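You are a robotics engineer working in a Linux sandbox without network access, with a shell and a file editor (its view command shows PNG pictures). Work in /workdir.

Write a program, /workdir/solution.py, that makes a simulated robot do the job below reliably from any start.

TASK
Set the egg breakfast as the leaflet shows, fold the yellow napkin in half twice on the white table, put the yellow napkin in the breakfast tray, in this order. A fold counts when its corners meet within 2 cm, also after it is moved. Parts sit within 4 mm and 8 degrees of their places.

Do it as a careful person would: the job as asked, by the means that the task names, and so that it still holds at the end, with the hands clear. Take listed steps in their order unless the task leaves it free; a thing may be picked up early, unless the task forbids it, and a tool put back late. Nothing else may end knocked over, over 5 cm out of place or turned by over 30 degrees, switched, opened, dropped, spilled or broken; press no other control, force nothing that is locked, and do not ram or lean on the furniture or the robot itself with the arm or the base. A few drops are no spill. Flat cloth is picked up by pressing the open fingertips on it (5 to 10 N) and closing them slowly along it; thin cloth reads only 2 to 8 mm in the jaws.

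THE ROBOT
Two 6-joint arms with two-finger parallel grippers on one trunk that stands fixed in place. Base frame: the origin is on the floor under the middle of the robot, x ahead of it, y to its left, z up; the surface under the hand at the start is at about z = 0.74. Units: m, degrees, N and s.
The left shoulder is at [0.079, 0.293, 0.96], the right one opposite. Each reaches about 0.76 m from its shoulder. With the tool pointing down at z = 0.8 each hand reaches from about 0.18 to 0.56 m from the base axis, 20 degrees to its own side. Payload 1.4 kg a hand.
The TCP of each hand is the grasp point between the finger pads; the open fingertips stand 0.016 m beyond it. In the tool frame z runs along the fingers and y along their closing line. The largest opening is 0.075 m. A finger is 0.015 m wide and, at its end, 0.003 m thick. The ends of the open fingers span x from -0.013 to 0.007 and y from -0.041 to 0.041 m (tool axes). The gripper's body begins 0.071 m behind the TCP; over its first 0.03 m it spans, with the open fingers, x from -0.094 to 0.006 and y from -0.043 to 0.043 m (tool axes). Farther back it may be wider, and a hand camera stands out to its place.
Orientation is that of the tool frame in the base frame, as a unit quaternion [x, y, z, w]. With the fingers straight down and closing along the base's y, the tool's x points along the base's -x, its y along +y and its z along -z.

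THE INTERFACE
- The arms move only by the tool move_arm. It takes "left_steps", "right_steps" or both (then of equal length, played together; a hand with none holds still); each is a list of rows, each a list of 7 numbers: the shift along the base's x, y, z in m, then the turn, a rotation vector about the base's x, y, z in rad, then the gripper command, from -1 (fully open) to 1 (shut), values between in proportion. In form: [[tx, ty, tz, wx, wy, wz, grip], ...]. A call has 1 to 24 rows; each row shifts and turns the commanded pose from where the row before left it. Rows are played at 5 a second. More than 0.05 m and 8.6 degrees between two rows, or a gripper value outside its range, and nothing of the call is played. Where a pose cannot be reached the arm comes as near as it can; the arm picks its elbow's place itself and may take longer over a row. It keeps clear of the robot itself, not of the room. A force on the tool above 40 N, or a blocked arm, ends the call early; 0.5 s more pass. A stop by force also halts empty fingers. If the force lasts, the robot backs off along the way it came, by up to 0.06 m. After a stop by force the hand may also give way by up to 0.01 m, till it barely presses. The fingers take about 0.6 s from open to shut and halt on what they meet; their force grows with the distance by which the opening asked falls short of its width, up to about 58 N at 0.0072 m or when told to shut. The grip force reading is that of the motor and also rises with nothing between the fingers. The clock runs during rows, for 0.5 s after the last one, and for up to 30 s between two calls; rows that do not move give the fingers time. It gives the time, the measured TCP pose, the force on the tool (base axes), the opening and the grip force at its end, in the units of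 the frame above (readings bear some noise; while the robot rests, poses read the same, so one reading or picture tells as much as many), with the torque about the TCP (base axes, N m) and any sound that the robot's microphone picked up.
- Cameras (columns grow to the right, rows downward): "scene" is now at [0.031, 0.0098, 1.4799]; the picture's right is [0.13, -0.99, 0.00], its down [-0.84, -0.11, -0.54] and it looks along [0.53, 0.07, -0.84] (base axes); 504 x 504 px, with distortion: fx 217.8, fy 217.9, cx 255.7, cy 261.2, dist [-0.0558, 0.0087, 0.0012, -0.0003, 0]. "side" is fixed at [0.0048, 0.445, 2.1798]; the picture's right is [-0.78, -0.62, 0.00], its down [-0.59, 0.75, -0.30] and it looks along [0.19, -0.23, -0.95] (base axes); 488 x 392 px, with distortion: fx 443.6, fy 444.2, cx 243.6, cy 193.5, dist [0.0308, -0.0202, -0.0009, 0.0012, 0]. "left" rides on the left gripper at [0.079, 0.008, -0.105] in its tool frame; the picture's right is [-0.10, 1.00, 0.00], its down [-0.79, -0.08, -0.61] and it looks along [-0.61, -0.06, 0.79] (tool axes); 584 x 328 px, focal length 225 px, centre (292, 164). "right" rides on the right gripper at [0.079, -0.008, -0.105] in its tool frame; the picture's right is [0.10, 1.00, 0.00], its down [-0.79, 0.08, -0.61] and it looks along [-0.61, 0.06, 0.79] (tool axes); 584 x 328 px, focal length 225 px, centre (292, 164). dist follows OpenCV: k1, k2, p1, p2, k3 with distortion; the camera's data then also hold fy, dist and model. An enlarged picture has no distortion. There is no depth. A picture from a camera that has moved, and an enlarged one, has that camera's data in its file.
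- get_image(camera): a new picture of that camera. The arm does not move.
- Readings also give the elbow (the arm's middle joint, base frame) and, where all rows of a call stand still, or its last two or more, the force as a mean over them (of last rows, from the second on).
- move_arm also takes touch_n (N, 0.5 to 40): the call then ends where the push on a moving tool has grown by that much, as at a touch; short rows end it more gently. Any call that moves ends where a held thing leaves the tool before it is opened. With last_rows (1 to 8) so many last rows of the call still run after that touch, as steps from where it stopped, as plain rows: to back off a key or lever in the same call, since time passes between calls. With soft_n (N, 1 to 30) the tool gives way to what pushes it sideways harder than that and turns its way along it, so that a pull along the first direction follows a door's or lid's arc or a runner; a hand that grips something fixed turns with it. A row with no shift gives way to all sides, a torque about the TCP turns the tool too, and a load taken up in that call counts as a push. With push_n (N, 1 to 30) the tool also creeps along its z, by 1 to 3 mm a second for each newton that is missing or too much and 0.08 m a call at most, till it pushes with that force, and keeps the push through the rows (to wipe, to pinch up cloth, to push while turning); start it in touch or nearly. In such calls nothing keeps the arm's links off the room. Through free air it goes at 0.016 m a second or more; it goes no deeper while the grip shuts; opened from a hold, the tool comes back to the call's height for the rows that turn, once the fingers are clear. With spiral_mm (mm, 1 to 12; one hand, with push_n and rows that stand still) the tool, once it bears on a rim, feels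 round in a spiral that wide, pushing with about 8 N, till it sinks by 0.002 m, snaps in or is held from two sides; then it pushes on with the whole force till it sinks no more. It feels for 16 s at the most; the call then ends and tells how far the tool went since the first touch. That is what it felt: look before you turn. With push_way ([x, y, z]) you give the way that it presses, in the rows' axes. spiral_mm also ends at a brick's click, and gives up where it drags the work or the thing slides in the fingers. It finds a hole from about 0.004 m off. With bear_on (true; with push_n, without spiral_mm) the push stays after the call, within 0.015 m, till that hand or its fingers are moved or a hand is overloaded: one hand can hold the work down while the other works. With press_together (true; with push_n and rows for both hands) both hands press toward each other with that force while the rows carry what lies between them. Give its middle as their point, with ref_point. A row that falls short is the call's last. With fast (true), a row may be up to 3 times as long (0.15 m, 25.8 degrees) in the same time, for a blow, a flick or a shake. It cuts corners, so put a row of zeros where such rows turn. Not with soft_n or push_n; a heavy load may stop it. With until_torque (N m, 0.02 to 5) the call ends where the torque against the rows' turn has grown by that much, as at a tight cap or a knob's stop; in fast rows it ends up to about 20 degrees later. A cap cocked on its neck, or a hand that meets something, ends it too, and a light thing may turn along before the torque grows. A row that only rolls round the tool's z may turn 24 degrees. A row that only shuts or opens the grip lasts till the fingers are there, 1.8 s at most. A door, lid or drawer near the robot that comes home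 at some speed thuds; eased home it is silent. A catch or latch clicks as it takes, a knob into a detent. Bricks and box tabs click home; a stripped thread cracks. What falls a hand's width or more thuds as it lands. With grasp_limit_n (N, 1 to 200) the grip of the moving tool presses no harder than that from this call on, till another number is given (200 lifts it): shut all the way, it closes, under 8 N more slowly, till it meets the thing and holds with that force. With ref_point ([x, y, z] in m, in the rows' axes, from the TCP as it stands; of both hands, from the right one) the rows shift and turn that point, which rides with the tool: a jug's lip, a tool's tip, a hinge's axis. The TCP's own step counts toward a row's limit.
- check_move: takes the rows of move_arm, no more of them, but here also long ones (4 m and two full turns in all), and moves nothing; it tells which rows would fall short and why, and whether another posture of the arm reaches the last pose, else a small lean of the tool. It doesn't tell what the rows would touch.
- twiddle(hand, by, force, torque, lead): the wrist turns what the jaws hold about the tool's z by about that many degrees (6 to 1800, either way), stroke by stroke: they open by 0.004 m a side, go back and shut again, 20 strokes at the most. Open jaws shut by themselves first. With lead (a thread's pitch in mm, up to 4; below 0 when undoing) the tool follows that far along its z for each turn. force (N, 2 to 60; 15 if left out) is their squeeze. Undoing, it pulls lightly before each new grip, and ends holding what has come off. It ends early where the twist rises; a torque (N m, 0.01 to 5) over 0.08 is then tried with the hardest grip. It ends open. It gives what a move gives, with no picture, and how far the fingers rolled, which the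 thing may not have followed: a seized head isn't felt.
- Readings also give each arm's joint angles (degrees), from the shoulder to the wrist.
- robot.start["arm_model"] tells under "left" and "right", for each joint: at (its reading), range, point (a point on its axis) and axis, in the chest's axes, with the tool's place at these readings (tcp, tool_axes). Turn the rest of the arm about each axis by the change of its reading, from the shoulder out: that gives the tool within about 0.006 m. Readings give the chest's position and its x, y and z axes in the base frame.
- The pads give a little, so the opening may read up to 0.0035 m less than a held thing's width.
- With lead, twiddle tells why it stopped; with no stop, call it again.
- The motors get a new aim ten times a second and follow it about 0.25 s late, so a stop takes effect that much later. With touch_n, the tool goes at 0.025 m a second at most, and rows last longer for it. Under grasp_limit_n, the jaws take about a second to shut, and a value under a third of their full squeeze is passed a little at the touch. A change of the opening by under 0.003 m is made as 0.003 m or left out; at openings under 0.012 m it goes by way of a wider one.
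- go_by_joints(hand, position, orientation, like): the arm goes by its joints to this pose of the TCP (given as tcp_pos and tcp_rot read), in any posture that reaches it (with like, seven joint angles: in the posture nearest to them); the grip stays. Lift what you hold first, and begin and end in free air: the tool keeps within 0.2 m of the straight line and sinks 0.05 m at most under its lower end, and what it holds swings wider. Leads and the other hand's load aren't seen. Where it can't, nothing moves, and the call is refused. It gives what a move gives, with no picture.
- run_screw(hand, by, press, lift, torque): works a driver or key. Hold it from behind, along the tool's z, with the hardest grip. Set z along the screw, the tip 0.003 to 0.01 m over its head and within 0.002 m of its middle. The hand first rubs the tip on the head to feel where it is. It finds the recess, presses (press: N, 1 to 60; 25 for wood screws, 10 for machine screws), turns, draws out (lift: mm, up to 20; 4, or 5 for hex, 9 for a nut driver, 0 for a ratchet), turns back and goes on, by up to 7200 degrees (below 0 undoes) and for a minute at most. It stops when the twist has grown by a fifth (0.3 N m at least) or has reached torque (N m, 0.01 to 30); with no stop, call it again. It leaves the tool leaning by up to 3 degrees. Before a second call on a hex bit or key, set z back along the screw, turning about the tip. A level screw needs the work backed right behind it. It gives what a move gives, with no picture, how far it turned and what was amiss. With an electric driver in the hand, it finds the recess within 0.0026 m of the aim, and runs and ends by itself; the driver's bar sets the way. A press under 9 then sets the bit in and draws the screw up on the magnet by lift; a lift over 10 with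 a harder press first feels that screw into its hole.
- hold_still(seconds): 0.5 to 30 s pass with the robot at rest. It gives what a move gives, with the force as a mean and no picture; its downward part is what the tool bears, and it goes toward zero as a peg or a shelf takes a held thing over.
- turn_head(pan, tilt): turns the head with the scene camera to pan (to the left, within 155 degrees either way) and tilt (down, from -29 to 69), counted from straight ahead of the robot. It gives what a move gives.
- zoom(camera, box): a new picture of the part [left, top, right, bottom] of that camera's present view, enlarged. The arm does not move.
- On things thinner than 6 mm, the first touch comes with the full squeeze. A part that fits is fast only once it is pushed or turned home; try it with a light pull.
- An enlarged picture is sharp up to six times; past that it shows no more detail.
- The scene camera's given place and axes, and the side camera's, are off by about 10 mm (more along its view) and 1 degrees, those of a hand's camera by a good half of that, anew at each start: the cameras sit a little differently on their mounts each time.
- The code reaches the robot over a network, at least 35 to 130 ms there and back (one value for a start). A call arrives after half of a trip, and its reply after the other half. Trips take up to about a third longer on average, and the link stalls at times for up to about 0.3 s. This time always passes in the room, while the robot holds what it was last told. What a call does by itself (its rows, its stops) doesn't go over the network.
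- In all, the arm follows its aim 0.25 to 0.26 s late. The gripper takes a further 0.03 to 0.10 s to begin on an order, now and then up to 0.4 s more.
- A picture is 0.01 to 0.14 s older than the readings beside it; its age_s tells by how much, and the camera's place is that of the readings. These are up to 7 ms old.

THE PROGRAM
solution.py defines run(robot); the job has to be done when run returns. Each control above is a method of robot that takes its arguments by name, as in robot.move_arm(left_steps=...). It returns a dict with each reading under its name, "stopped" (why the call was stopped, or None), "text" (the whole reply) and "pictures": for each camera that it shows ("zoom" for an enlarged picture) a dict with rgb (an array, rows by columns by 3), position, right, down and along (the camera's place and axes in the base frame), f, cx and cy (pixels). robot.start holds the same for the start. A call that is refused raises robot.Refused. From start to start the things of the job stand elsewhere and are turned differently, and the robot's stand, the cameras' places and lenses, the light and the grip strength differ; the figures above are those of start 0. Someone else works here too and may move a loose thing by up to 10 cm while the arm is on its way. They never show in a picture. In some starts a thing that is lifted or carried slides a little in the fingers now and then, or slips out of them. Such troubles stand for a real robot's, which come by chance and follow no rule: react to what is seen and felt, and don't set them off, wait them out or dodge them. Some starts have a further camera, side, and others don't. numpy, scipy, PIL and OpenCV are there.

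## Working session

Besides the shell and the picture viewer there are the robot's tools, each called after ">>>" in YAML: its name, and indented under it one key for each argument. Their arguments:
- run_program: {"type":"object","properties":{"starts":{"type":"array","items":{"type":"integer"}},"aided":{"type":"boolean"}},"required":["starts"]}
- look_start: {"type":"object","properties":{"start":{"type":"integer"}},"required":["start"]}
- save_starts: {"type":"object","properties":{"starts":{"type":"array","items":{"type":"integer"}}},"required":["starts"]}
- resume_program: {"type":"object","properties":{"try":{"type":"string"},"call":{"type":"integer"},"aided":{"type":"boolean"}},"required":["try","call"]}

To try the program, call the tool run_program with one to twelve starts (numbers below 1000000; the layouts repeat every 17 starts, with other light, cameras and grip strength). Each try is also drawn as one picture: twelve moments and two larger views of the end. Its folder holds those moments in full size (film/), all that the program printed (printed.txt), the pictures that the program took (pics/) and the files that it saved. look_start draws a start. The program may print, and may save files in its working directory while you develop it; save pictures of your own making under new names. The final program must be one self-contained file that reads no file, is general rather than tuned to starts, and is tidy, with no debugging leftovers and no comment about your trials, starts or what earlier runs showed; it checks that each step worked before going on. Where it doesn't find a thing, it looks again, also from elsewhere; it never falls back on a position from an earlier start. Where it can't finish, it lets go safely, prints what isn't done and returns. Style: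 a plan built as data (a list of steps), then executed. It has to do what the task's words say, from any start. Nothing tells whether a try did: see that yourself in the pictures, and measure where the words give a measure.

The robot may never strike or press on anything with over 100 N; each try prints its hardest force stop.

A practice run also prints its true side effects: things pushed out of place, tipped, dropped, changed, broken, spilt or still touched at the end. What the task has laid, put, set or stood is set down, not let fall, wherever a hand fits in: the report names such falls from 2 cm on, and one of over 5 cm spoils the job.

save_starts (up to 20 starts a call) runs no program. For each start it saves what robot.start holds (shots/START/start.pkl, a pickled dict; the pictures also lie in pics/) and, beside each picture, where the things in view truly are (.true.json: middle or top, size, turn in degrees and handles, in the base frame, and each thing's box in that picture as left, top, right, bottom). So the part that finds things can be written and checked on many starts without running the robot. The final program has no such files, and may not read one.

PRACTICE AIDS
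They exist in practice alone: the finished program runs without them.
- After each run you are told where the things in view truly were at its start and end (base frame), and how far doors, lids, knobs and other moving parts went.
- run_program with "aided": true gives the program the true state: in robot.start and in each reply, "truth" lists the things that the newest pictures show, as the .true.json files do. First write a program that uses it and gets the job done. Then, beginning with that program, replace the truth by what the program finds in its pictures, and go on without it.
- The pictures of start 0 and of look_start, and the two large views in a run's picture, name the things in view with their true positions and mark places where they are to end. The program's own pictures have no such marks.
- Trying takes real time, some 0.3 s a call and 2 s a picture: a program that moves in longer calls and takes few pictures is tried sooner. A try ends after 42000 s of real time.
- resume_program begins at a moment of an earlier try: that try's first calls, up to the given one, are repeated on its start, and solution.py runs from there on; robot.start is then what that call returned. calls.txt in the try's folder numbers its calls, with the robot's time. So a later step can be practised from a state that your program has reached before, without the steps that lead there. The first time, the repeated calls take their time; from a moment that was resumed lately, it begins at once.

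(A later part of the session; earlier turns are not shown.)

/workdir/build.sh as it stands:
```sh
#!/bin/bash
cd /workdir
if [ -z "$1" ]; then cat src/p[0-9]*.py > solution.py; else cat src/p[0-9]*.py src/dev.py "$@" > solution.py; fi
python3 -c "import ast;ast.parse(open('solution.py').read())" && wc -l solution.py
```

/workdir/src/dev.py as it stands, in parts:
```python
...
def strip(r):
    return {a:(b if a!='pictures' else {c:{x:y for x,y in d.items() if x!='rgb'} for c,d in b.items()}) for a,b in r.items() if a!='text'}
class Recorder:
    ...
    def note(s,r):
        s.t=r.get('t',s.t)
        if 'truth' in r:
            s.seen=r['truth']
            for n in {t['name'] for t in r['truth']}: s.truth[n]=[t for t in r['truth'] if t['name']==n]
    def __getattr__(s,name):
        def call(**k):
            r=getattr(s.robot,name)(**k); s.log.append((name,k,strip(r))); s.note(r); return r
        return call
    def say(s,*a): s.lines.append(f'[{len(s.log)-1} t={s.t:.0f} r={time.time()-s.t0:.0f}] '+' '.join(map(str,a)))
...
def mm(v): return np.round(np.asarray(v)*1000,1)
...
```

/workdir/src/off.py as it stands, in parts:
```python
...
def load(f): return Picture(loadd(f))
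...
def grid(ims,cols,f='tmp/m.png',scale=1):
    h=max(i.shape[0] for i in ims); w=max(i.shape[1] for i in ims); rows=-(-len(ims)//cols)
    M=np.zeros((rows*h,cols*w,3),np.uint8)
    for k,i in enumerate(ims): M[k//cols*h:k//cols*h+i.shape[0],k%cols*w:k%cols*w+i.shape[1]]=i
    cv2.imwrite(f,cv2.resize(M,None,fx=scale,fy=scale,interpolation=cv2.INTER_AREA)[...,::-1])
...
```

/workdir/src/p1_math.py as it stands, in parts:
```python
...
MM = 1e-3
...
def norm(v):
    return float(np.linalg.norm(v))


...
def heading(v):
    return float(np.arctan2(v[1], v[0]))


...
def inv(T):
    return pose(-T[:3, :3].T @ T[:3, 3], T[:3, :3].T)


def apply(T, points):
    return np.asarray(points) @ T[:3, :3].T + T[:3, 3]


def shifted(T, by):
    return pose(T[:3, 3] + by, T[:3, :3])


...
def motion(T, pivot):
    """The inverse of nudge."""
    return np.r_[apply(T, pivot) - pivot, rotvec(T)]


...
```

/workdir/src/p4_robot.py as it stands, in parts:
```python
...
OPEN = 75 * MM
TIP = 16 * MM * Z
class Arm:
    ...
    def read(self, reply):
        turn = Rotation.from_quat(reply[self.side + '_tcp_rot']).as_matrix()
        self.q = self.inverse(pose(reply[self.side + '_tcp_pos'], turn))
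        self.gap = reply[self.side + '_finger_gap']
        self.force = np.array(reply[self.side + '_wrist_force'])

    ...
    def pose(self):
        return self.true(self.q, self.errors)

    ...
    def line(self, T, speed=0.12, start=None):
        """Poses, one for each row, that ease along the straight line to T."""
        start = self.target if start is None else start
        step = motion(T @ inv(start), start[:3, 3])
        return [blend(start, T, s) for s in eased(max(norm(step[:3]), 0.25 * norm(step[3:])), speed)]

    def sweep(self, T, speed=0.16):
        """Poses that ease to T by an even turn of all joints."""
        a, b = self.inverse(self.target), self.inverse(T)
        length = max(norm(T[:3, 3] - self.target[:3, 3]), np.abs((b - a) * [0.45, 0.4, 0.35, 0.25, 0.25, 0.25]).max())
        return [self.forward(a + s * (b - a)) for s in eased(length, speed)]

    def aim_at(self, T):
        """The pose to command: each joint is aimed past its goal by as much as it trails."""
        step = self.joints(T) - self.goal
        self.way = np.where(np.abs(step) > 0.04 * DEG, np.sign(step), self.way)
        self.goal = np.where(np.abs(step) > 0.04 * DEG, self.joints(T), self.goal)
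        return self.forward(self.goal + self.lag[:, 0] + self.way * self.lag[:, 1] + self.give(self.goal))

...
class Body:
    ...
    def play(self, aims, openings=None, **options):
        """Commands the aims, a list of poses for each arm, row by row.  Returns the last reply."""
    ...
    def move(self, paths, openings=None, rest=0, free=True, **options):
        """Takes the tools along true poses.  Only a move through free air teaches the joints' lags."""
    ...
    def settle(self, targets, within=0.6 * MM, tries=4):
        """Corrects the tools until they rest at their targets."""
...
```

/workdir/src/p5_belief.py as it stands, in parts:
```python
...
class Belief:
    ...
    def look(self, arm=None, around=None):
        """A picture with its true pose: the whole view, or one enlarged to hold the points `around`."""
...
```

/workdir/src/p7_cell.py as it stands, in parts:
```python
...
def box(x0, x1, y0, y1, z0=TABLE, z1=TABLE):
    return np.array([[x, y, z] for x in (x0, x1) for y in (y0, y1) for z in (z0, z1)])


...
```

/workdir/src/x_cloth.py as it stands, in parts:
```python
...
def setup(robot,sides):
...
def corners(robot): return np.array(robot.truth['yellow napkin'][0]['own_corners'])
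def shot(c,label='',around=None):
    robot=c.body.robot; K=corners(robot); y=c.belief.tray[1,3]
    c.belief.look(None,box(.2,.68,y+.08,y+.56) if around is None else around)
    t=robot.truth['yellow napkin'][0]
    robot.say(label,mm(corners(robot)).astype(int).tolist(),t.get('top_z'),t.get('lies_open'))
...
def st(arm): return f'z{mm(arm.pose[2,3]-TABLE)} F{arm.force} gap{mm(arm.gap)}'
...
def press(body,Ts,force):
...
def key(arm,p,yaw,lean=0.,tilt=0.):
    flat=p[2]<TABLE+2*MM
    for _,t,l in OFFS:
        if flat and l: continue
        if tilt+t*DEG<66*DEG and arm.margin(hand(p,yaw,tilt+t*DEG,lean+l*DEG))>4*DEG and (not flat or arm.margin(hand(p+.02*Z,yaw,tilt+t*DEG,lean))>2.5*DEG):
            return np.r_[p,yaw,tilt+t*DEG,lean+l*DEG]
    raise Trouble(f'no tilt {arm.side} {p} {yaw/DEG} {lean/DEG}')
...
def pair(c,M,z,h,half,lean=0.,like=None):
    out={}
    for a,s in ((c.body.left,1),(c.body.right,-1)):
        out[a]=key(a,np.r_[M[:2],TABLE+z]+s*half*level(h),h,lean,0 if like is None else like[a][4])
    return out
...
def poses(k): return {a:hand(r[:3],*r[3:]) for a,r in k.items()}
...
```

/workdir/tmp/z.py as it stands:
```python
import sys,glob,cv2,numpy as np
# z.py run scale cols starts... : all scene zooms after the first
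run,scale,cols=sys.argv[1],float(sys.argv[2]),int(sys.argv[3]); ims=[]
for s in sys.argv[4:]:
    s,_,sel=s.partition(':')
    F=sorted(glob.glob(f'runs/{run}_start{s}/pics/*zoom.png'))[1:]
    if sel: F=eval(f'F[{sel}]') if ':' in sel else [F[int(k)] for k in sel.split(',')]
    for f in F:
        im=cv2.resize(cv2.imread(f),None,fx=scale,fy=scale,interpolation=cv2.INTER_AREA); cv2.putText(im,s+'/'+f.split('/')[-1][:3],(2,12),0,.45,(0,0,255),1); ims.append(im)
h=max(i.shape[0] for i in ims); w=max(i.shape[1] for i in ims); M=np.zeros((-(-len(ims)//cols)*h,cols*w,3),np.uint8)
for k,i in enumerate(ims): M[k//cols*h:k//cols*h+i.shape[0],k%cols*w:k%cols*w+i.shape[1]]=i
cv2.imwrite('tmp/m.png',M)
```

View /workdir/tmp/m.png

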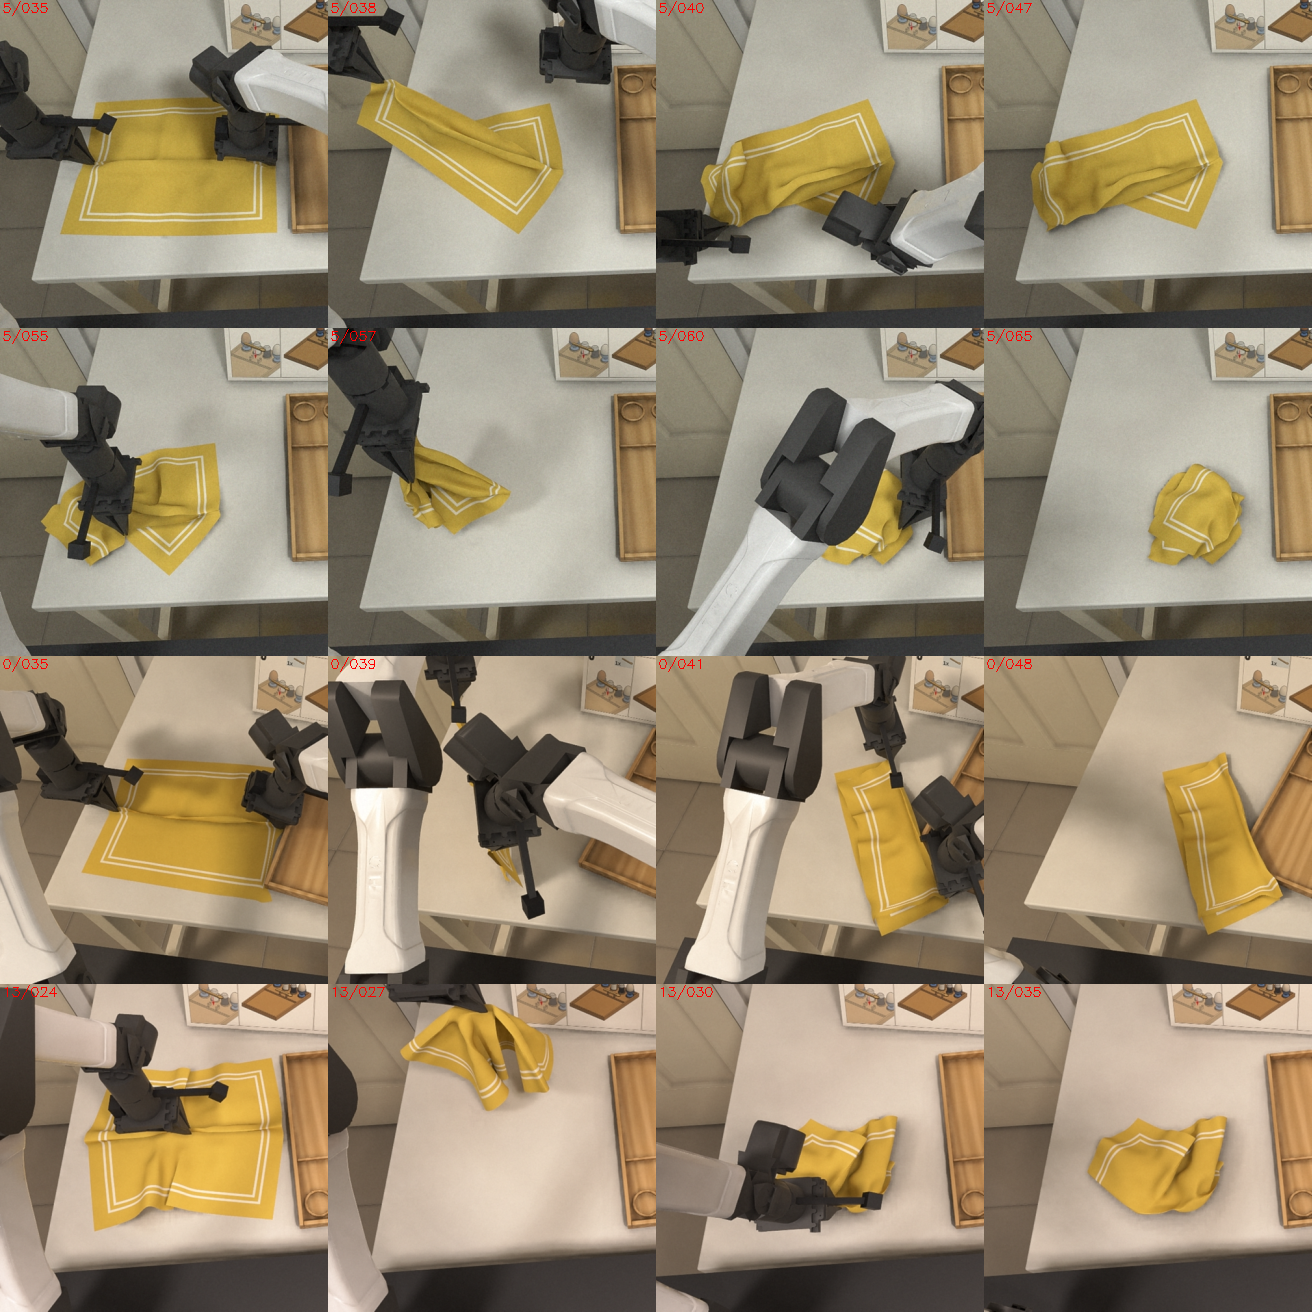

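```bash
cd /workdir && sed -n '24,34p' runs/010_start6/calls.txt | cut -c1-400; python3 - <<'E'
import pickle,numpy as np
for s,ks in ((6,(27,28,30)),(15,(30,31,38)),(12,(27,))):
    L=pickle.load(open(f'runs/010_start{s}/log.pkl','rb'))
    for k in ks:
        n,a,r=L[k]; print(s,k,n,{x:len(y) for x,y in a.items() if 'steps' in x},{x:y for x,y in r.items() if not x.startswith(('left','right','chest','pict','truth','head'))}, r.get('left_elbow'),r.get('right_elbow'),r.get('left_joint angles'),r.get('right_joint angles'))
E
python3 tmp/z.py 010 0.9 3 6:0,1,2 15:0,1 12:1
```

```text
24 53.6 s move_arm
25 69.5 s move_arm
26 69.6 s zoom
27 73.9 s move_arm
28 77.2 s move_arm
29 77.3 s zoom
30 78.4 s move_arm
31 78.5 s zoom
32 79.8 s move_arm
33 82.1 s move_arm
34 83.0 s move_arm
6 27 move_arm {'left_steps': 17, 'right_steps': 17} {'stopped': None, 't': 73.9} [0.2389, 0.3271, 1.1691] [0.2201, -0.132, 1.1179] [-8.6, 37.6, 0.0, 66.9, 73.0, 91.6, 62.5] [46.4, 53.3, 0.0, 41.3, 80.7, 82.3, -21.0]
6 28 move_arm {'left_steps': 17, 'right_steps': 17} {'stopped': None, 't': 77.2, 'the left forearm leant on something, up to 6 N': ''} [0.2988, 0.238, 1.0951] [0.191, -0.1121, 1.1211] [14.6, 59.2, 0.0, 31.9, 61.2, 117.8, 11.3] [55.2, 52.5, 0.0, 51.4, 56.1, 72.2, 52.4]
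6 30 move_arm {'left_steps': 17, 'right_steps': 17} {'stopped': None, 't': 78.4} [0.298, 0.2361, 1.0952] [0.1899, -0.1149, 1.125] [15.1, 59.1, 0.0, 31.9, 61.2, 117.8, 11.3] [55.0, 51.2, 0.0, 54.2, 54.2, 72.0, 51.9]
15 30 move_arm {'right_steps': 2} {'stopped': None, 't': 68.2} [0.1241, 0.3691, 1.2131] [0.1179, -0.095, 1.1401] [-47.4, 16.3, 0.0, 158.1, -10.3, 67.7, 42.8] [74.3, 47.1, 0.0, 96.4, 24.5, 124.3, -14.8]
15 31 move_arm {'right_steps': 10} {'stopped': None, 't': 69.0} [0.1241, 0.3691, 1.2131] [0.1179, -0.095, 1.1401] [-47.4, 16.3, 0.0, 158.1, -10.3, 67.7, 42.7] [74.4, 47.1, 0.0, 96.4, 24.5, 124.3, -14.8]
15 38 move_arm {'left_steps': 10} {'stopped': None, 't': 84.9} [0.126, 0.239, 1.2151] [0.1049, -0.4021, 1.208] [43.0, 15.3, 0.0, 151.8, -14.2, 96.4, 94.7] [-66.4, 20.4, 0.0, 94.9, 60.3, 92.7, 9.2]
12 27 move_arm {'left_steps': 22, 'right_steps': 22} {'stopped': 'stopped in row 5 (left hand): the held thing left the tool; the commanded pose is now the measured one', 't': 81.1, 'stopped in row 5 (left hand)': 'the held thing left the tool; the commanded pose is now the measured one'} [0.2301, 0.356, 1.1709] [0.2611, -0.1131, 1.0311] [-18.4, 36.9, 0.0, 100.3, 43.4, 88.2, 78.6] [42.9, 74.5, 0.0, 29.9, 71.6, 83.4, -53.7]
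```

View /workdir/tmp/m.png

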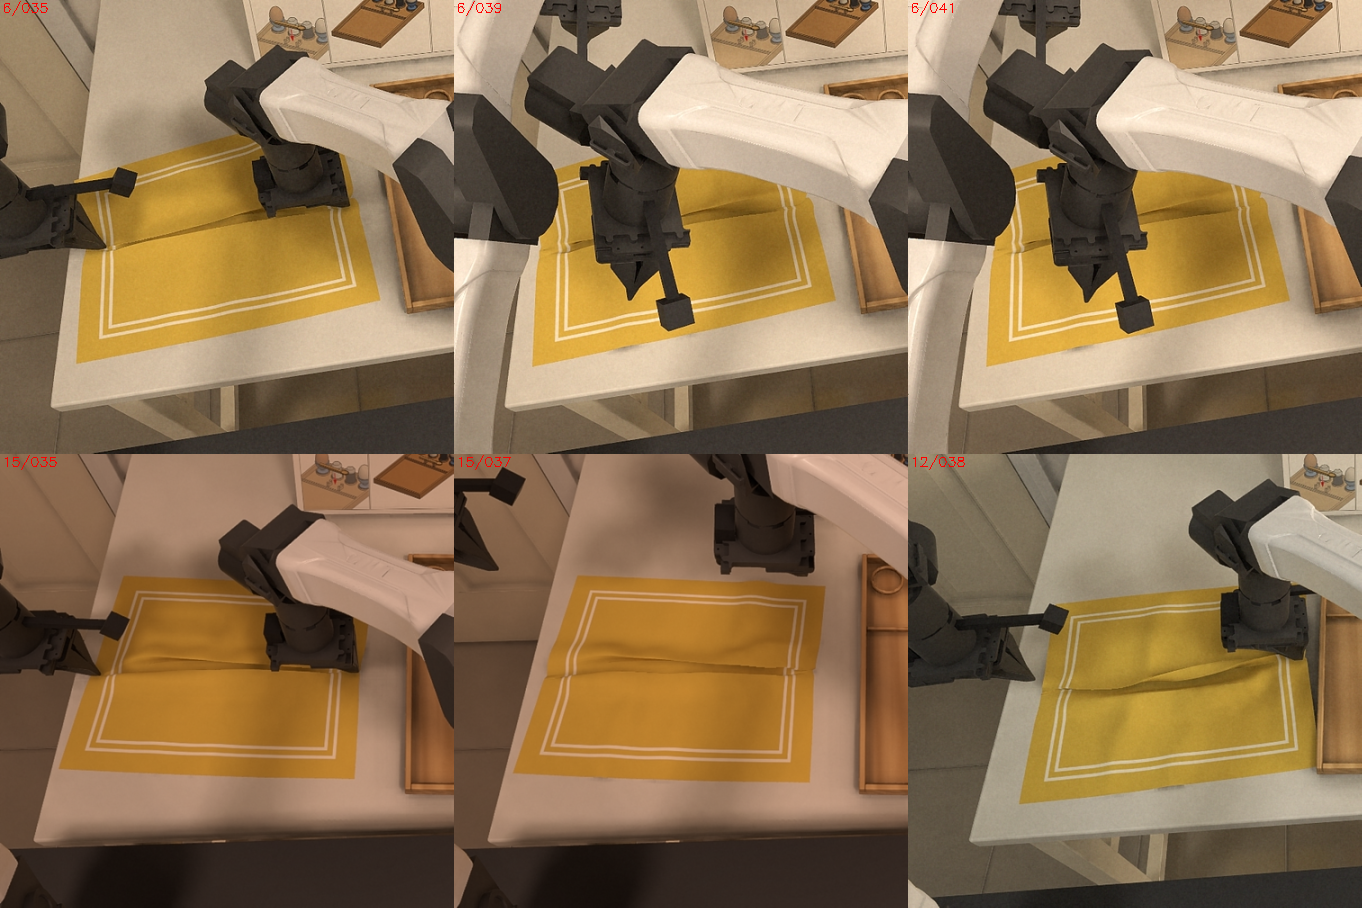

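```bash
cd /workdir && python3 - <<'E'
s=open('src/dev.py').read()
s=s.replace("r=getattr(s.robot,name)(**k); s.log.append((name,k,strip(r))); s.note(r); return r",
"""r=getattr(s.robot,name)(**k); s.log.append((name,k,dict(strip(r),text=r.get('text','')[:3000]))); s.note(r)
            odd=[l for l in r.get('text','').split('\\n') if l.strip() and not l.startswith(('t:','left_','right_','chest','head','truth','picture','zoom','scene'))]
            if odd and name not in ('zoom','get_image'): s.say('!!',name,' | '.join(odd)[:300])
            return r""")
open('src/dev.py','w').write(s)
E
cat > src/e9.py <<'E'
def touch(c,ks,force):
    body=c.body; robot=body.robot; Ts=poses(ks)
    body.move({a:a.sweep(T) for a,T in poses({a:key(a,k[:3]+.06*Z,k[3],k[5],k[4]) for a,k in ks.items()}).items()},{a:[OPEN] for a in Ts})
    low={a:shifted(T,18*MM*Z) for a,T in Ts.items()}
    body.move({a:a.line(T,.08) for a,T in low.items()},rest=1); body.settle(low,1.5*MM,2)
    rep=lambda n:robot.say(n,[(a.side[0],st(a),mm(motion(a.pose@inv(T),apply(T,TIP))).tolist()) for a,T in Ts.items()])
    rep('above'); press(body,Ts,force); rep('pressed')
    Ts={a:shifted(T,(a.pose[2,3]-T[2,3])*Z) for a,T in Ts.items()}
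    body.play({a:[a.aim_at(T)]*3 for a,T in Ts.items()}); rep('again')
    return Ts
def close(c,Ts,stops,step):
    body=c.body; robot=body.robot
    for to in stops:
        o=next(iter(Ts)).opening; n=max(1,int(round(abs(o-to)/step)))
        aims={a:[shifted(a.aim,(-1)**k*.0002*Y*(k<n-1)) for k in range(n)] for a in Ts}
        r=body.play(aims,{a:np.linspace(o,to,n+1)[1:] for a in Ts})
        robot.say('to',mm(to),[(a.side[0],st(a),r[a.side+'_gripper_force']) for a in Ts])
        for a in Ts: c.belief.look(a,apply(a.pose,box(-.02,.02,-.05,.05,-.01,.016)))
@recorded
def run(robot):
    v={479:0,467:1,404:2,461:3}[round(robot.truth['breakfast tray'][0]['centre'][0]*1000)]
    c=setup(robot,['left','right']); body=c.body; L,R=body.arms
    for force,step,inset in [(7,5,12),(4,8,22)]:
        K=corners(robot); r,l=(K[0]+K[3])/2,(K[1]+K[2])/2; M=(r+l)/2; h=heading(l-r)
        k0=pair(c,M,0,h,norm(l-r)/2-inset*MM)
        Ts=touch(c,k0,force); close(c,Ts,np.array([50,30,16,8,0])*MM,step*MM)
        for a in Ts: a.push=np.zeros(3)
        r=body.move({a:a.line(shifted(T,.025*Z),.05) for a,T in Ts.items()},free=False); robot.say('lifted',[st(a) for a in Ts])
        for a in Ts: c.belief.look(a,apply(a.pose,box(-.02,.02,-.05,.05,-.01,.016)))
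        press(body,Ts,force); close(c,Ts,[OPEN],8*MM)
        for a in Ts: a.push=np.zeros(3)
        body.move({a:a.line(shifted(T,.025*Z),.05) for a,T in Ts.items()},free=False)
        body.move({a:a.sweep(T) for a,T in poses({a:key(a,k[:3]+.1*Z,k[3],k[5],k[4]) for a,k in k0.items()}).items()})
        shot(c,'opened')
E
./build.sh src/x_cloth.py src/e9.py
```

```text
938 solution.py
```

>>> run_program:
  starts: [6,15,12]
  aided: true

```text
start 6: the program ran to its end; ended at 116 s after 70 calls; force stops 0; side effects: et napkin is still touched; picture: runs/011_start6/film.png
truly, at the start (base frame, m): breakfast tray middle [0.467, -0.162, 0.751], turned -89.0 degrees; egg cup middle [0.482, -0.537, 0.761], turned -26.0 degrees; brown boiled egg middle [0.508, -0.444, 0.776], turned -90.0 degrees; egg cup middle [0.407, -0.39, 0.765], turned 98.0 degrees; white boiled egg middle [0.407, -0.529, 0.768], turned 108.0 degrees; salt shaker middle [0.583, -0.376, 0.772], turned -90.0 degrees; pepper shaker middle [0.583, -0.444, 0.772], turned -90.0 degrees; wooden egg spoon middle [0.353, -0.41, 0.756], turned -90.0 degrees; yellow napkin middle [0.442, 0.173, 0.742], its own corners [[0.633, 0.011, 0.74], [0.608, 0.363, 0.74], [0.25, 0.334, 0.74], [0.274, -0.014, 0.74]], 100% lying open; white table top [0.596, -0.34, 0.74], turned 90.0 degrees; breakfast tray top [0.409, -0.162, 0.746], turned -89.0 degrees; egg cup tray middle [0.458, -0.41, 0.748], turned -90.0 degrees
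truly, at the end (base frame, m): breakfast tray middle [0.467, -0.162, 0.751], turned -89.0 degrees; egg cup middle [0.482, -0.537, 0.761], turned -26.0 degrees; brown boiled egg middle [0.508, -0.444, 0.776], turned -90.0 degrees; egg cup middle [0.407, -0.39, 0.765], turned 98.0 degrees; white boiled egg middle [0.407, -0.529, 0.768], turned 108.0 degrees; salt shaker middle [0.583, -0.376, 0.772], turned -90.0 degrees; pepper shaker middle [0.583, -0.444, 0.772], turned -90.0 degrees; wooden egg spoon middle [0.353, -0.41, 0.756], turned -90.0 degrees; yellow napkin middle [0.472, 0.175, 0.745], its own corners [[0.63, 0.027, 0.74], [0.529, 0.371, 0.742], [0.326, 0.333, 0.74], [0.391, -0.022, 0.74]], 67% lying open; white table top [0.596, -0.34, 0.74], turned 90.0 degrees; breakfast tray top [0.409, -0.162, 0.746], turned -89.0 degrees; leaflet middle [0.786, -0.091, 0.873], turned -91.0 degrees; egg cup tray middle [0.458, -0.41, 0.748], turned -90.0 degrees
Traceback (most recent call last):
  File "solution.py", line 796, in run
    try: fn(rec)
         ~~^^^^^
  File "solution.py", line 932, in run
    r=body.move({a:a.line(shifted(T,.025*Z),.05) for a,T in Ts.items()},free=False); robot.say('lifted',[st(a) for a in Ts])
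  File "solution.py", line 597, in move
    raise Trouble(f'the {arm.side} arm cannot reach there')
<run_path>.Trouble: the right arm cannot reach there

start 15: the program ran to its end; ended at 103 s after 77 calls; force stops 0; side effects: none; picture: runs/011_start15/film.png
truly, at the start (base frame, m): breakfast tray middle [0.404, -0.137, 0.751], turned -93.0 degrees; egg cup middle [0.366, -0.323, 0.765], turned -89.0 degrees; brown boiled egg middle [0.453, -0.458, 0.768], turned -81.0 degrees; egg cup middle [0.364, -0.451, 0.761], turned -74.0 degrees; white boiled egg middle [0.441, -0.322, 0.776], turned -89.0 degrees; salt shaker middle [0.516, -0.32, 0.772], turned -89.0 degrees; pepper shaker middle [0.517, -0.388, 0.772], turned -89.0 degrees; wooden egg spoon middle [0.286, -0.358, 0.756], turned -89.0 degrees; yellow napkin middle [0.408, 0.222, 0.742], its own corners [[0.581, 0.04, 0.74], [0.593, 0.393, 0.74], [0.234, 0.402, 0.74], [0.221, 0.053, 0.74]], 100% lying open; white table top [0.546, -0.29, 0.74], turned 90.0 degrees; breakfast tray top [0.347, -0.134, 0.746], turned -93.0 degrees; egg cup tray middle [0.391, -0.356, 0.748], turned -89.0 degrees
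truly, at the end (base frame, m): breakfast tray middle [0.404, -0.137, 0.751], turned -93.0 degrees; egg cup middle [0.366, -0.323, 0.765], turned -89.0 degrees; brown boiled egg middle [0.453, -0.458, 0.768], turned -81.0 degrees; egg cup middle [0.364, -0.451, 0.761], turned -74.0 degrees; white boiled egg middle [0.441, -0.322, 0.776], turned -89.0 degrees; salt shaker middle [0.516, -0.32, 0.772], turned -89.0 degrees; pepper shaker middle [0.517, -0.388, 0.772], turned -89.0 degrees; wooden egg spoon middle [0.286, -0.358, 0.756], turned -89.0 degrees; yellow napkin middle [0.427, 0.207, 0.743], its own corners [[0.56, 0.022, 0.74], [0.585, 0.381, 0.74], [0.258, 0.373, 0.74], [0.314, 0.019, 0.74]], 84% lying open; white table top [0.546, -0.29, 0.74], turned 90.0 degrees; breakfast tray top [0.347, -0.134, 0.746], turned -93.0 degrees; leaflet middle [0.766, -0.073, 0.873], turned -91.0 degrees; egg cup tray middle [0.391, -0.356, 0.748], turned -89.0 degrees

start 12: the program ran to its end; ended at 120 s after 79 calls; force stops 0; side effects: none; picture: runs/011_start12/film.png
truly, at the start (base frame, m): breakfast tray middle [0.461, -0.113, 0.751], turned -94.0 degrees; egg cup middle [0.422, -0.314, 0.765], turned 1.0 degrees; brown boiled egg middle [0.509, -0.395, 0.776], turned -91.0 degrees; egg cup middle [0.437, -0.496, 0.761], turned 83.0 degrees; white boiled egg middle [0.441, -0.387, 0.772], turned 91.0 degrees; salt shaker middle [0.585, -0.328, 0.772], turned -91.0 degrees; pepper shaker middle [0.584, -0.396, 0.772], turned -91.0 degrees; wooden egg spoon middle [0.355, -0.359, 0.756], turned -91.0 degrees; yellow napkin middle [0.441, 0.207, 0.742], its own corners [[0.632, 0.044, 0.74], [0.607, 0.397, 0.74], [0.249, 0.368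, 0.74], [0.273, 0.019, 0.74]], 100% lying open; white table top [0.596, -0.29, 0.74], turned 90.0 degrees; breakfast tray top [0.404, -0.11, 0.746], turned -94.0 degrees; egg cup tray middle [0.46, -0.36, 0.748], turned -91.0 degrees
truly, at the end (base frame, m): breakfast tray middle [0.461, -0.113, 0.751], turned -94.0 degrees; egg cup middle [0.422, -0.314, 0.765], turned 1.0 degrees; brown boiled egg middle [0.509, -0.395, 0.776], turned -91.0 degrees; egg cup middle [0.437, -0.496, 0.761], turned 83.0 degrees; white boiled egg middle [0.441, -0.387, 0.772], turned 91.0 degrees; salt shaker middle [0.585, -0.328, 0.772], turned -91.0 degrees; pepper shaker middle [0.584, -0.396, 0.772], turned -91.0 degrees; wooden egg spoon middle [0.355, -0.359, 0.756], turned -91.0 degrees; yellow napkin middle [0.452, 0.212, 0.743], its own corners [[0.617, 0.058, 0.74], [0.539, 0.409, 0.74], [0.28, 0.361, 0.74], [0.352, 0.019, 0.74]], 77% lying open; white table top [0.596, -0.29, 0.74], turned 90.0 degrees; breakfast tray top [0.404, -0.11, 0.746], turned -94.0 degrees; leaflet middle [0.805, -0.165, 0.873], turned -92.0 degrees; egg cup tray middle [0.46, -0.36, 0.748], turned -91.0 degrees
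```

```bash
cd /workdir && for s in 6 15 12; do echo "== $s"; grep -v "lag\| to 50\| to 30" runs/011_start$s/log.txt | sed 's/  */ /g' | cut -c1-200 | head -14; done; python3 tmp/z.py 011 0.45 6 15:0,2,4,6,8,10,1,3,5,7,9,11 6:0,2,4,6,8,10,1,3,5,7,9,11  12:0,2,4,6,8,10,1,3,5,7,9,11
```

```text
== 6
[1 t=4 r=8] !! move_arm left joints allow a turn about the tool's z of: [150.0, -90.0] | right joints allow a turn about the tool's z of: [120.0, -120.0]
[2 t=7 r=15] !! move_arm left joints allow a turn about the tool's z of: [120.0, -120.0] | right joints allow a turn about the tool's z of: [120.0, -120.0]
[4 t=12 r=25] !! move_arm right joints allow a turn about the tool's z of: [120.0, -120.0]
[6 t=15 r=30] !! move_arm right joints allow a turn about the tool's z of: [150.0, -90.0]
[8 t=18 r=37] !! move_arm right joints allow a turn about the tool's z of: [80.0, -170.0]
[10 t=23 r=47] !! move_arm right joints allow a turn about the tool's z of: [120.0, -120.0]
[11 t=26 r=54] !! move_arm left joints allow a turn about the tool's z of: [120.0, -120.0]
[12 t=30 r=61] !! move_arm left joints allow a turn about the tool's z of: [120.0, -120.0]
[14 t=32 r=66] !! move_arm left joints allow a turn about the tool's z of: [150.0, -80.0]
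[16 t=36 r=74] !! move_arm left joints allow a turn about the tool's z of: [80.0, -150.0]
[18 t=42 r=84] !! move_arm left joints allow a turn about the tool's z of: [170.0, -70.0] | right joints allow a turn about the tool's z of: [140.0, -100.0]
[19 t=47 r=93] !! move_arm left joints allow a turn about the tool's z of: [210.0, -30.0] | right joints allow a turn about the tool's z of: [10.0, -70.0]
[20 t=48 r=98] !! move_arm left joints allow a turn about the tool's z of: [210.0, -30.0] | right joints allow a turn about the tool's z of: [10.0, -70.0]
[21 t=49 r=102] !! move_arm left joints allow a turn about the tool's z of: [210.0, -30.0] | right joints allow a turn about the tool's z of: [20.0, -70.0]
== 15
[1 t=5 r=11] !! move_arm left joints allow a turn about the tool's z of: [120.0, -120.0] | right joints allow a turn about the tool's z of: [120.0, -120.0]
[3 t=10 r=23] !! move_arm right joints allow a turn about the tool's z of: [120.0, -130.0]
[5 t=13 r=29] !! move_arm right joints allow a turn about the tool's z of: [150.0, -100.0]
[7 t=16 r=36] !! move_arm right joints allow a turn about the tool's z of: [70.0, -170.0]
[9 t=21 r=47] !! move_arm right joints allow a turn about the tool's z of: [120.0, -120.0]
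[10 t=25 r=53] !! move_arm left joints allow a turn about the tool's z of: [120.0, -120.0]
[11 t=28 r=59] !! move_arm left joints allow a turn about the tool's z of: [120.0, -120.0]
[13 t=30 r=65] !! move_arm left joints allow a turn about the tool's z of: [150.0, -90.0]
[15 t=34 r=72] !! move_arm left joints allow a turn about the tool's z of: [80.0, -160.0]
[17 t=39 r=86] !! move_arm left joints allow a turn about the tool's z of: [160.0, -80.0] | right joints allow a turn about the tool's z of: [130.0, -110.0]
[18 t=44 r=98] !! move_arm left joints allow a turn about the tool's z of: [190.0, -50.0] | right joints allow a turn about the tool's z of: [60.0, -80.0]
[19 t=46 r=103] !! move_arm left joints allow a turn about the tool's z of: [190.0, -50.0] | right joints allow a turn about the tool's z of: [150.0, -80.0]
[20 t=47 r=108] !! move_arm left joints allow a turn about the tool's z of: [190.0, -50.0] | right joints allow a turn about the tool's z of: [150.0, -80.0]
[21 t=48 r=112] !! move_arm right joints allow a turn about the tool's z of: [150.0, -80.0]
== 12
[1 t=4 r=7] !! move_arm left joints allow a turn about the tool's z of: [150.0, -90.0] | right joints allow a turn about the tool's z of: [120.0, -120.0]
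[2 t=7 r=14] !! move_arm left joints allow a turn about the tool's z of: [120.0, -120.0] | right joints allow a turn about the tool's z of: [120.0, -120.0]
[4 t=12 r=26] !! move_arm right joints allow a turn about the tool's z of: [120.0, -120.0]
[6 t=15 r=32] !! move_arm right joints allow a turn about the tool's z of: [160.0, -80.0]
[8 t=19 r=39] !! move_arm right joints allow a turn about the tool's z of: [80.0, -160.0]
[10 t=24 r=49] !! move_arm right joints allow a turn about the tool's z of: [120.0, -120.0]
[11 t=27 r=56] !! move_arm left joints allow a turn about the tool's z of: [120.0, -120.0]
[12 t=30 r=62] !! move_arm left joints allow a turn about the tool's z of: [120.0, -120.0]
[14 t=33 r=68] !! move_arm left joints allow a turn about the tool's z of: [160.0, -80.0]
[16 t=37 r=76] !! move_arm left joints allow a turn about the tool's z of: [80.0, -150.0]
[18 t=42 r=86] !! move_arm left joints allow a turn about the tool's z of: [170.0, -60.0] | right joints allow a turn about the tool's z of: [140.0, -90.0]
[19 t=47 r=95] !! move_arm left joints allow a turn about the tool's z of: [210.0, -30.0] | right joints allow a turn about the tool's z of: [10.0, -60.0]
[20 t=49 r=100] !! move_arm left joints allow a turn about the tool's z of: [210.0, -30.0] | right joints allow a turn about the tool's z of: [10.0, -60.0]
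[21 t=50 r=104] !! move_arm left joints allow a turn about the tool's z of: [200.0, -30.0] | right joints allow a turn about the tool's z of: [10.0, -60.0]
```

View /workdir/tmp/m.png

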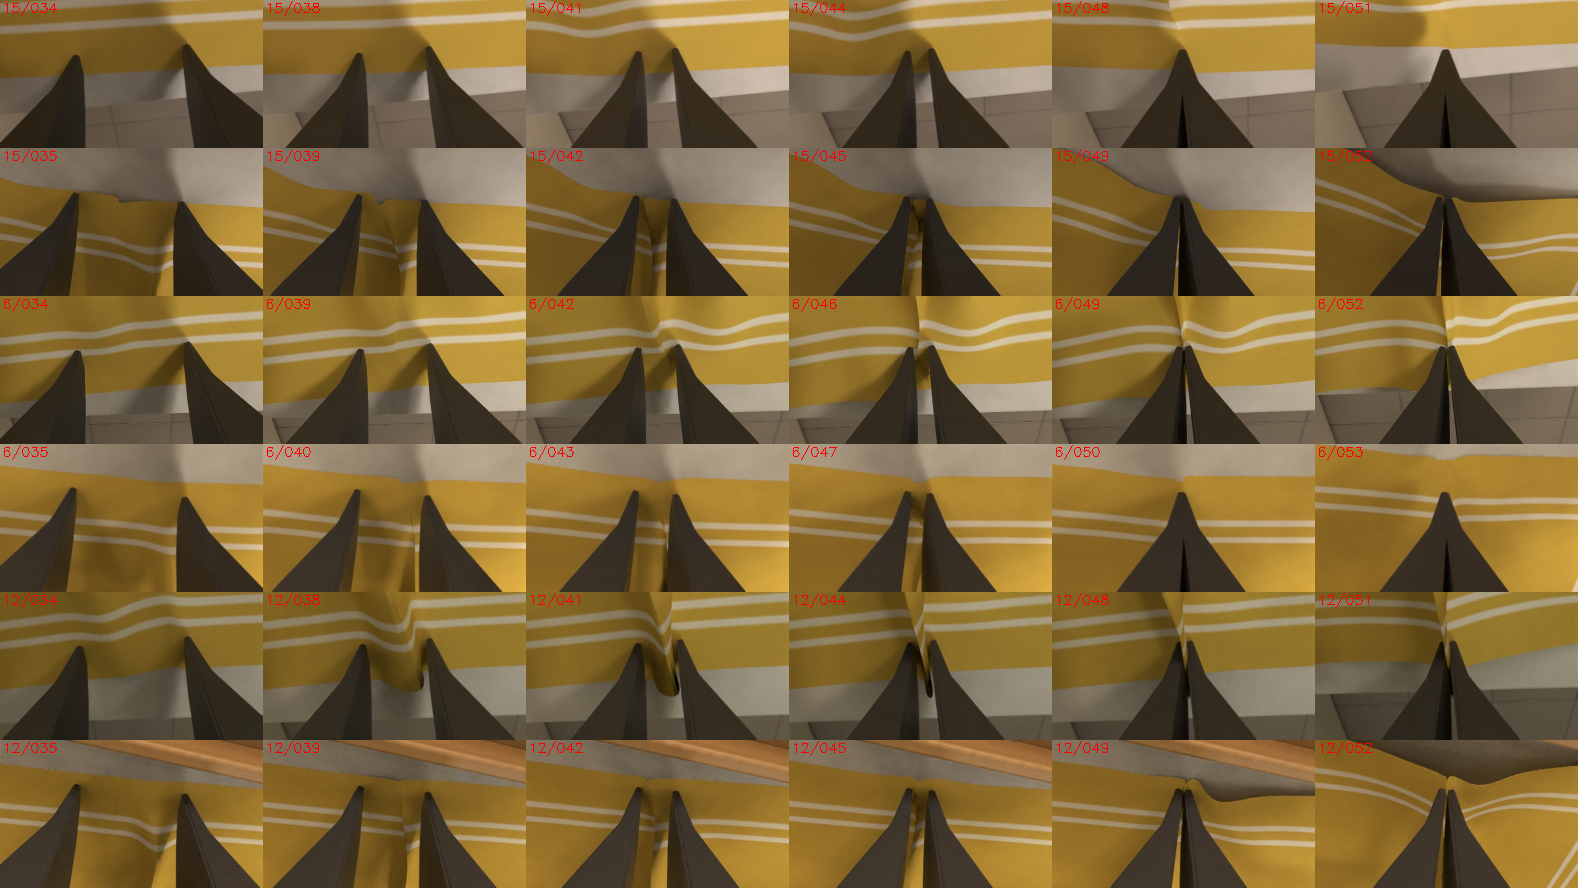

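```bash
cd /workdir && sed -i "s/'zoom','scene'))\]/'zoom','scene')) and 'joints allow' not in l]/" src/dev.py; cat > tmp/lg.sh <<'E'
#!/bin/bash
# lg.sh run starts...
r=$1; shift
for s in "$@"; do echo "== $s"; grep -v " lag \|joints allow" runs/${r}_start$s/log.txt | sed "s/  */ /g; s/'//g; s/ r=[0-9]*//" | grep -v "${V:-zzzz}" | cut -c1-${W:-200}; done
E
chmod +x tmp/lg.sh; V=" to 50\| to 30\| to 8\|above" tmp/lg.sh 011 15 6 12
```

```text
== 15
[22 t=50] pressed [(l, z22.5 F[ 2.7 1.3 13. ] gap75.0, [0.2, -0.3, 6.5, -0.0, -2.0, -3.5]), (r, z25.7 F[-3.1 -3.3 12.6] gap75.0, [-0.6, -0.7, 9.7, -0.3, -3.9, 6.1])]
[23 t=52] again [(l, z23.0 F[-2.2 -0.2 4.4] gap75.0, [0.7, -0.3, 0.5, 1.8, -5.1, -3.6]), (r, z27.2 F[-7. -5.9 6.3] gap75.0, [-0.1, -0.5, 1.5, -2.9, -0.5, 5.9])]
[30 t=58] to 16.0 [(l, z22.5 F[-0.8 0.5 3.2] gap14.6, 0.2), (r, z27.2 F[-1.8 -0.2 6.1] gap15.2, 1.2)]
[36 t=61] to 0.0 [(l, z22.4 F[0. 0.5 4. ] gap0.0, 43.1), (r, z27.2 F[4.9 6. 7.5] gap1.5, 54.2)]
[39 t=63] lifted [z47.4 F[ 1.7 1. -2.4] gap0.0, z45.9 F[-1.9 -2.4 -1.8] gap1.5]
[43 t=69] to 75.0 [(l, z24.4 F[3.5 1.8 8.9] gap74.7, 0.0), (r, z27.5 F[ 2.2 6.2 11.6] gap74.4, 0.0)]
[48 t=72] opened [[562, 21, 740], [597, 380, 740], [257, 391, 740], [278, 32, 740]] 0.765 0.9
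[51 t=78] pressed [(l, z22.6 F[-0.2 0.9 10.4] gap75.0, [-0.4, -0.5, 6.6, 2.9, 3.5, 1.1]), (r, z26.6 F[-7.8 -8.6 9.4] gap74.4, [0.9, -0.3, 10.6, -6.7, -5.4, -4.2])]
[52 t=79] again [(l, z23.0 F[-0.6 -0.3 0.4] gap75.0, [0.4, -0.3, 0.4, 3.3, 1.8, 1.1]), (r, z28.3 F[2.8 3.6 3.6] gap74.4, [1.6, 0.8, 1.7, -4.1, -8.0, -4.2])]
[59 t=85] to 16.0 [(l, z22.9 F[-2. 0. 1.] gap14.3, 0.0), (r, z28.3 F[4.4 6.1 2.6] gap16.1, 0.1)]
[65 t=93] to 0.0 [(l, z22.9 F[-2.6 -0.6 0.7] gap0.0, 12.4), (r, z28.2 F[-1.4 -1.3 1.8] gap1.9, 26.9)]
[68 t=94] lifted [z46.6 F[-1.1 -0.1 -2.5] gap0.0, z52.0 F[-6.3 -8.1 0.1] gap1.9]
[72 t=100] to 75.0 [(l, z24.2 F[0. 0. 7.] gap74.7, 0.1), (r, z27.5 F[5.1 6.7 6.5] gap74.4, 0.1)]
[77 t=103] opened [[560, 22, 740], [585, 381, 740], [258, 373, 740], [314, 19, 740]] 0.775 0.84
== 6
[23 t=53] pressed [(l, z14.7 F[-3.1 -0.4 8. ] gap75.1, [-1.4, 1.6, -1.3, 1.6, 5.0, -4.9]), (r, z23.7 F[ 6.2 5.2 12.6] gap74.8, [-2.8, -2.1, 7.7, -3.2, 6.2, -2.5])]
[24 t=54] again [(l, z14.7 F[ 0.9 -0.3 7.6] gap74.8, [-1.3, 1.6, -0.0, 0.1, 3.6, -4.9]), (r, z25.0 F[3.7 2.2 3.9] gap75.1, [-2.8, -1.3, 1.4, -0.6, 9.2, -2.6])]
[31 t=68] to 16.0 [(l, z14.3 F[-0.8 -0.5 7.7] gap16.0, 0.0), (r, z25.1 F[3.2 3.7 3.4] gap16.0, 0.1)]
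[37 t=77] to 0.0 [(l, z14.2 F[1.1 0. 9.2] gap1.4, 54.5), (r, z25.4 F[5.1 4.1 4.4] gap0.0, 42.0)]
[40 t=79] lifted [z40.0 F[-1.8 0.1 -2.7] gap1.4, z51.0 F[ 0.8 1.3 -2.3] gap0.0]
[44 t=85] to 75.0 [(l, z15.6 F[ 2.3 1.3 10.7] gap74.5, 0.0), (r, z24.1 F[-5.7 -4.5 10.5] gap74.8, 0.0)]
[49 t=88] opened [[631, 15, 740], [587, 367, 740], [290, 328, 740], [353, -26, 740]] 0.763 0.83
[54 t=96] pressed [(l, z15.1 F[0.1 1. 6.7] gap74.8, [-1.2, 0.0, -0.9, 4.2, 4.3, 0.8]), (r, z26.0 F[6.5 3.7 8.8] gap74.8, [-0.1, -0.8, 9.6, -2.8, 1.4, -7.4])]
[55 t=97] again [(l, z15.2 F[0. 1.3 6.6] gap74.8, [-1.2, 0.0, 0.1, 4.2, 4.3, 0.8]), (r, z27.7 F[1.6 1.4 0.5] gap75.1, [0.8, -0.6, 1.7, -1.7, -2.8, -7.7])]
[62 t=108] to 16.0 [(l, z14.7 F[2. 0.8 7. ] gap16.0, 0.0), (r, z27.5 F[-2.2 -2. 0.9] gap16.0, 0.0)]
[68 t=116] to 0.0 [(l, z14.7 F[1. 0.5 6.8] gap2.0, 29.0), (r, z27.6 F[-0.1 0.7 -0.3] gap2.0, 26.1)]
== 12
[22 t=53] pressed [(l, z19.0 F[-0.4 1.3 12. ] gap74.7, [-0.6, 0.1, 3.0, 5.8, 4.7, -9.6]), (r, z21.8 F[-8.2 -7.9 10.3] gap74.7, [-0.7, 0.9, 5.5, -0.6, -11.0, 7.4])]
[23 t=54] again [(l, z19.8 F[-4.7 -2. 3. ] gap75.1, [0.1, 0.6, 0.8, 6.3, 3.1, -9.5]), (r, z23.0 F[-6.9 -6.2 5.6] gap75.1, [-0.3, 1.2, 1.2, -4.0, -5.5, 7.9])]
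[30 t=60] to 16.0 [(l, z19.8 F[-4.5 -0.6 2.9] gap15.2, 1.8), (r, z23.0 F[2.2 1.8 6.9] gap14.4, 0.9)]
[36 t=64] to 0.0 [(l, z20.0 F[-1.4 0.3 3.4] gap1.9, 52.8), (r, z22.8 F[ 0. -0.7 7.6] gap1.5, 52.8)]
[39 t=65] lifted [z46.1 F[ 1.1 2. -2.9] gap1.9, z50.1 F[-3.7 -3.8 -0.2] gap1.5]
[43 t=76] to 75.0 [(l, z21.0 F[-1.8 -1.1 9.4] gap74.7, 0.0), (r, z23.5 F[-6.1 -4.1 10.9] gap74.4, 0.1)]
[48 t=79] opened [[623, 53, 740], [574, 404, 740], [268, 361, 740], [329, 16, 740]] 0.766 0.86
[53 t=87] pressed [(l, z19.4 F[1.5 1. 7.6] gap75.1, [-0.3, -0.0, 3.4, -0.1, 3.6, 3.6]), (r, z23.3 F[-6.7 -6.5 7.4] gap74.4, [0.1, 2.2, 6.2, 5.0, -5.9, -0.3])]
[54 t=88] again [(l, z20.1 F[2.6 2.3 0.8] gap75.1, [0.3, 0.2, 0.7, 1.9, 0.6, 3.6]), (r, z25.0 F[ 0.3 -0.4 2.1] gap74.7, [-0.2, 1.5, 1.8, 1.6, -3.5, 0.5])]
[61 t=95] to 16.0 [(l, z20.1 F[2.4 0. 0.7] gap16.3, 0.1), (r, z25.0 F[3.1 2.6 1.8] gap13.7, 0.5)]
[67 t=98] to 0.0 [(l, z20.2 F[2.3 1.4 1.5] gap1.9, 42.6), (r, z24.6 F[-1. -1.5 1.3] gap1.9, 44.9)]
[70 t=100] lifted [z44.7 F[ 0.1 0.1 -2. ] gap1.9, z50.7 F[12.3 9.1 -2.1] gap1.9]
[74 t=116] to 75.0 [(l, z20.3 F[-0.7 -0.6 6.9] gap74.4, 0.1), (r, z24.8 F[-6.5 -4.7 8.5] gap74.7, 0.0)]
[79 t=120] opened [[617, 58, 740], [539, 409, 740], [280, 361, 740], [352, 19, 740]] 0.761 0.77
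```

```bash
cd /workdir && python3 - <<'E'
exec(open('src/off.py').read())
ims=[]
for f in ['010_start5/pics/047_zoom','010_start0/pics/048_zoom','010_start13/pics/035_zoom','011_start12/pics/'+sorted(glob.glob('runs/011_start12/pics/*zoom.png'))[-1].split('/')[-1][:-4]]:
    im=cv2.imread(f'runs/{f}.png')[...,::-1]; m=(im[...,0].astype(int)-im[...,2]>85); m=cv2.morphologyEx(m.astype(np.uint8),cv2.MORPH_OPEN,np.ones((5,5)))
    n,lab,st,_=cv2.connectedComponentsWithStats(m); k=1+st[1:,4].argmax(); x,y,w,h=st[k,:4]; s=max(w,h)+10
    c=im[max(y-5,0):y-5+s,max(x-5,0):x-5+s]; c=cv2.resize(c,None,fx=620/s,fy=620/s,interpolation=cv2.INTER_CUBIC)
    g=cv2.createCLAHE(2.5,(3,3)).apply(cv2.GaussianBlur(c[...,0].copy(),(0,0),1.5)); ims.append(np.dstack([g,g,c[...,2]]))
grid(ims,2)
E
```

```text
(no output)
```

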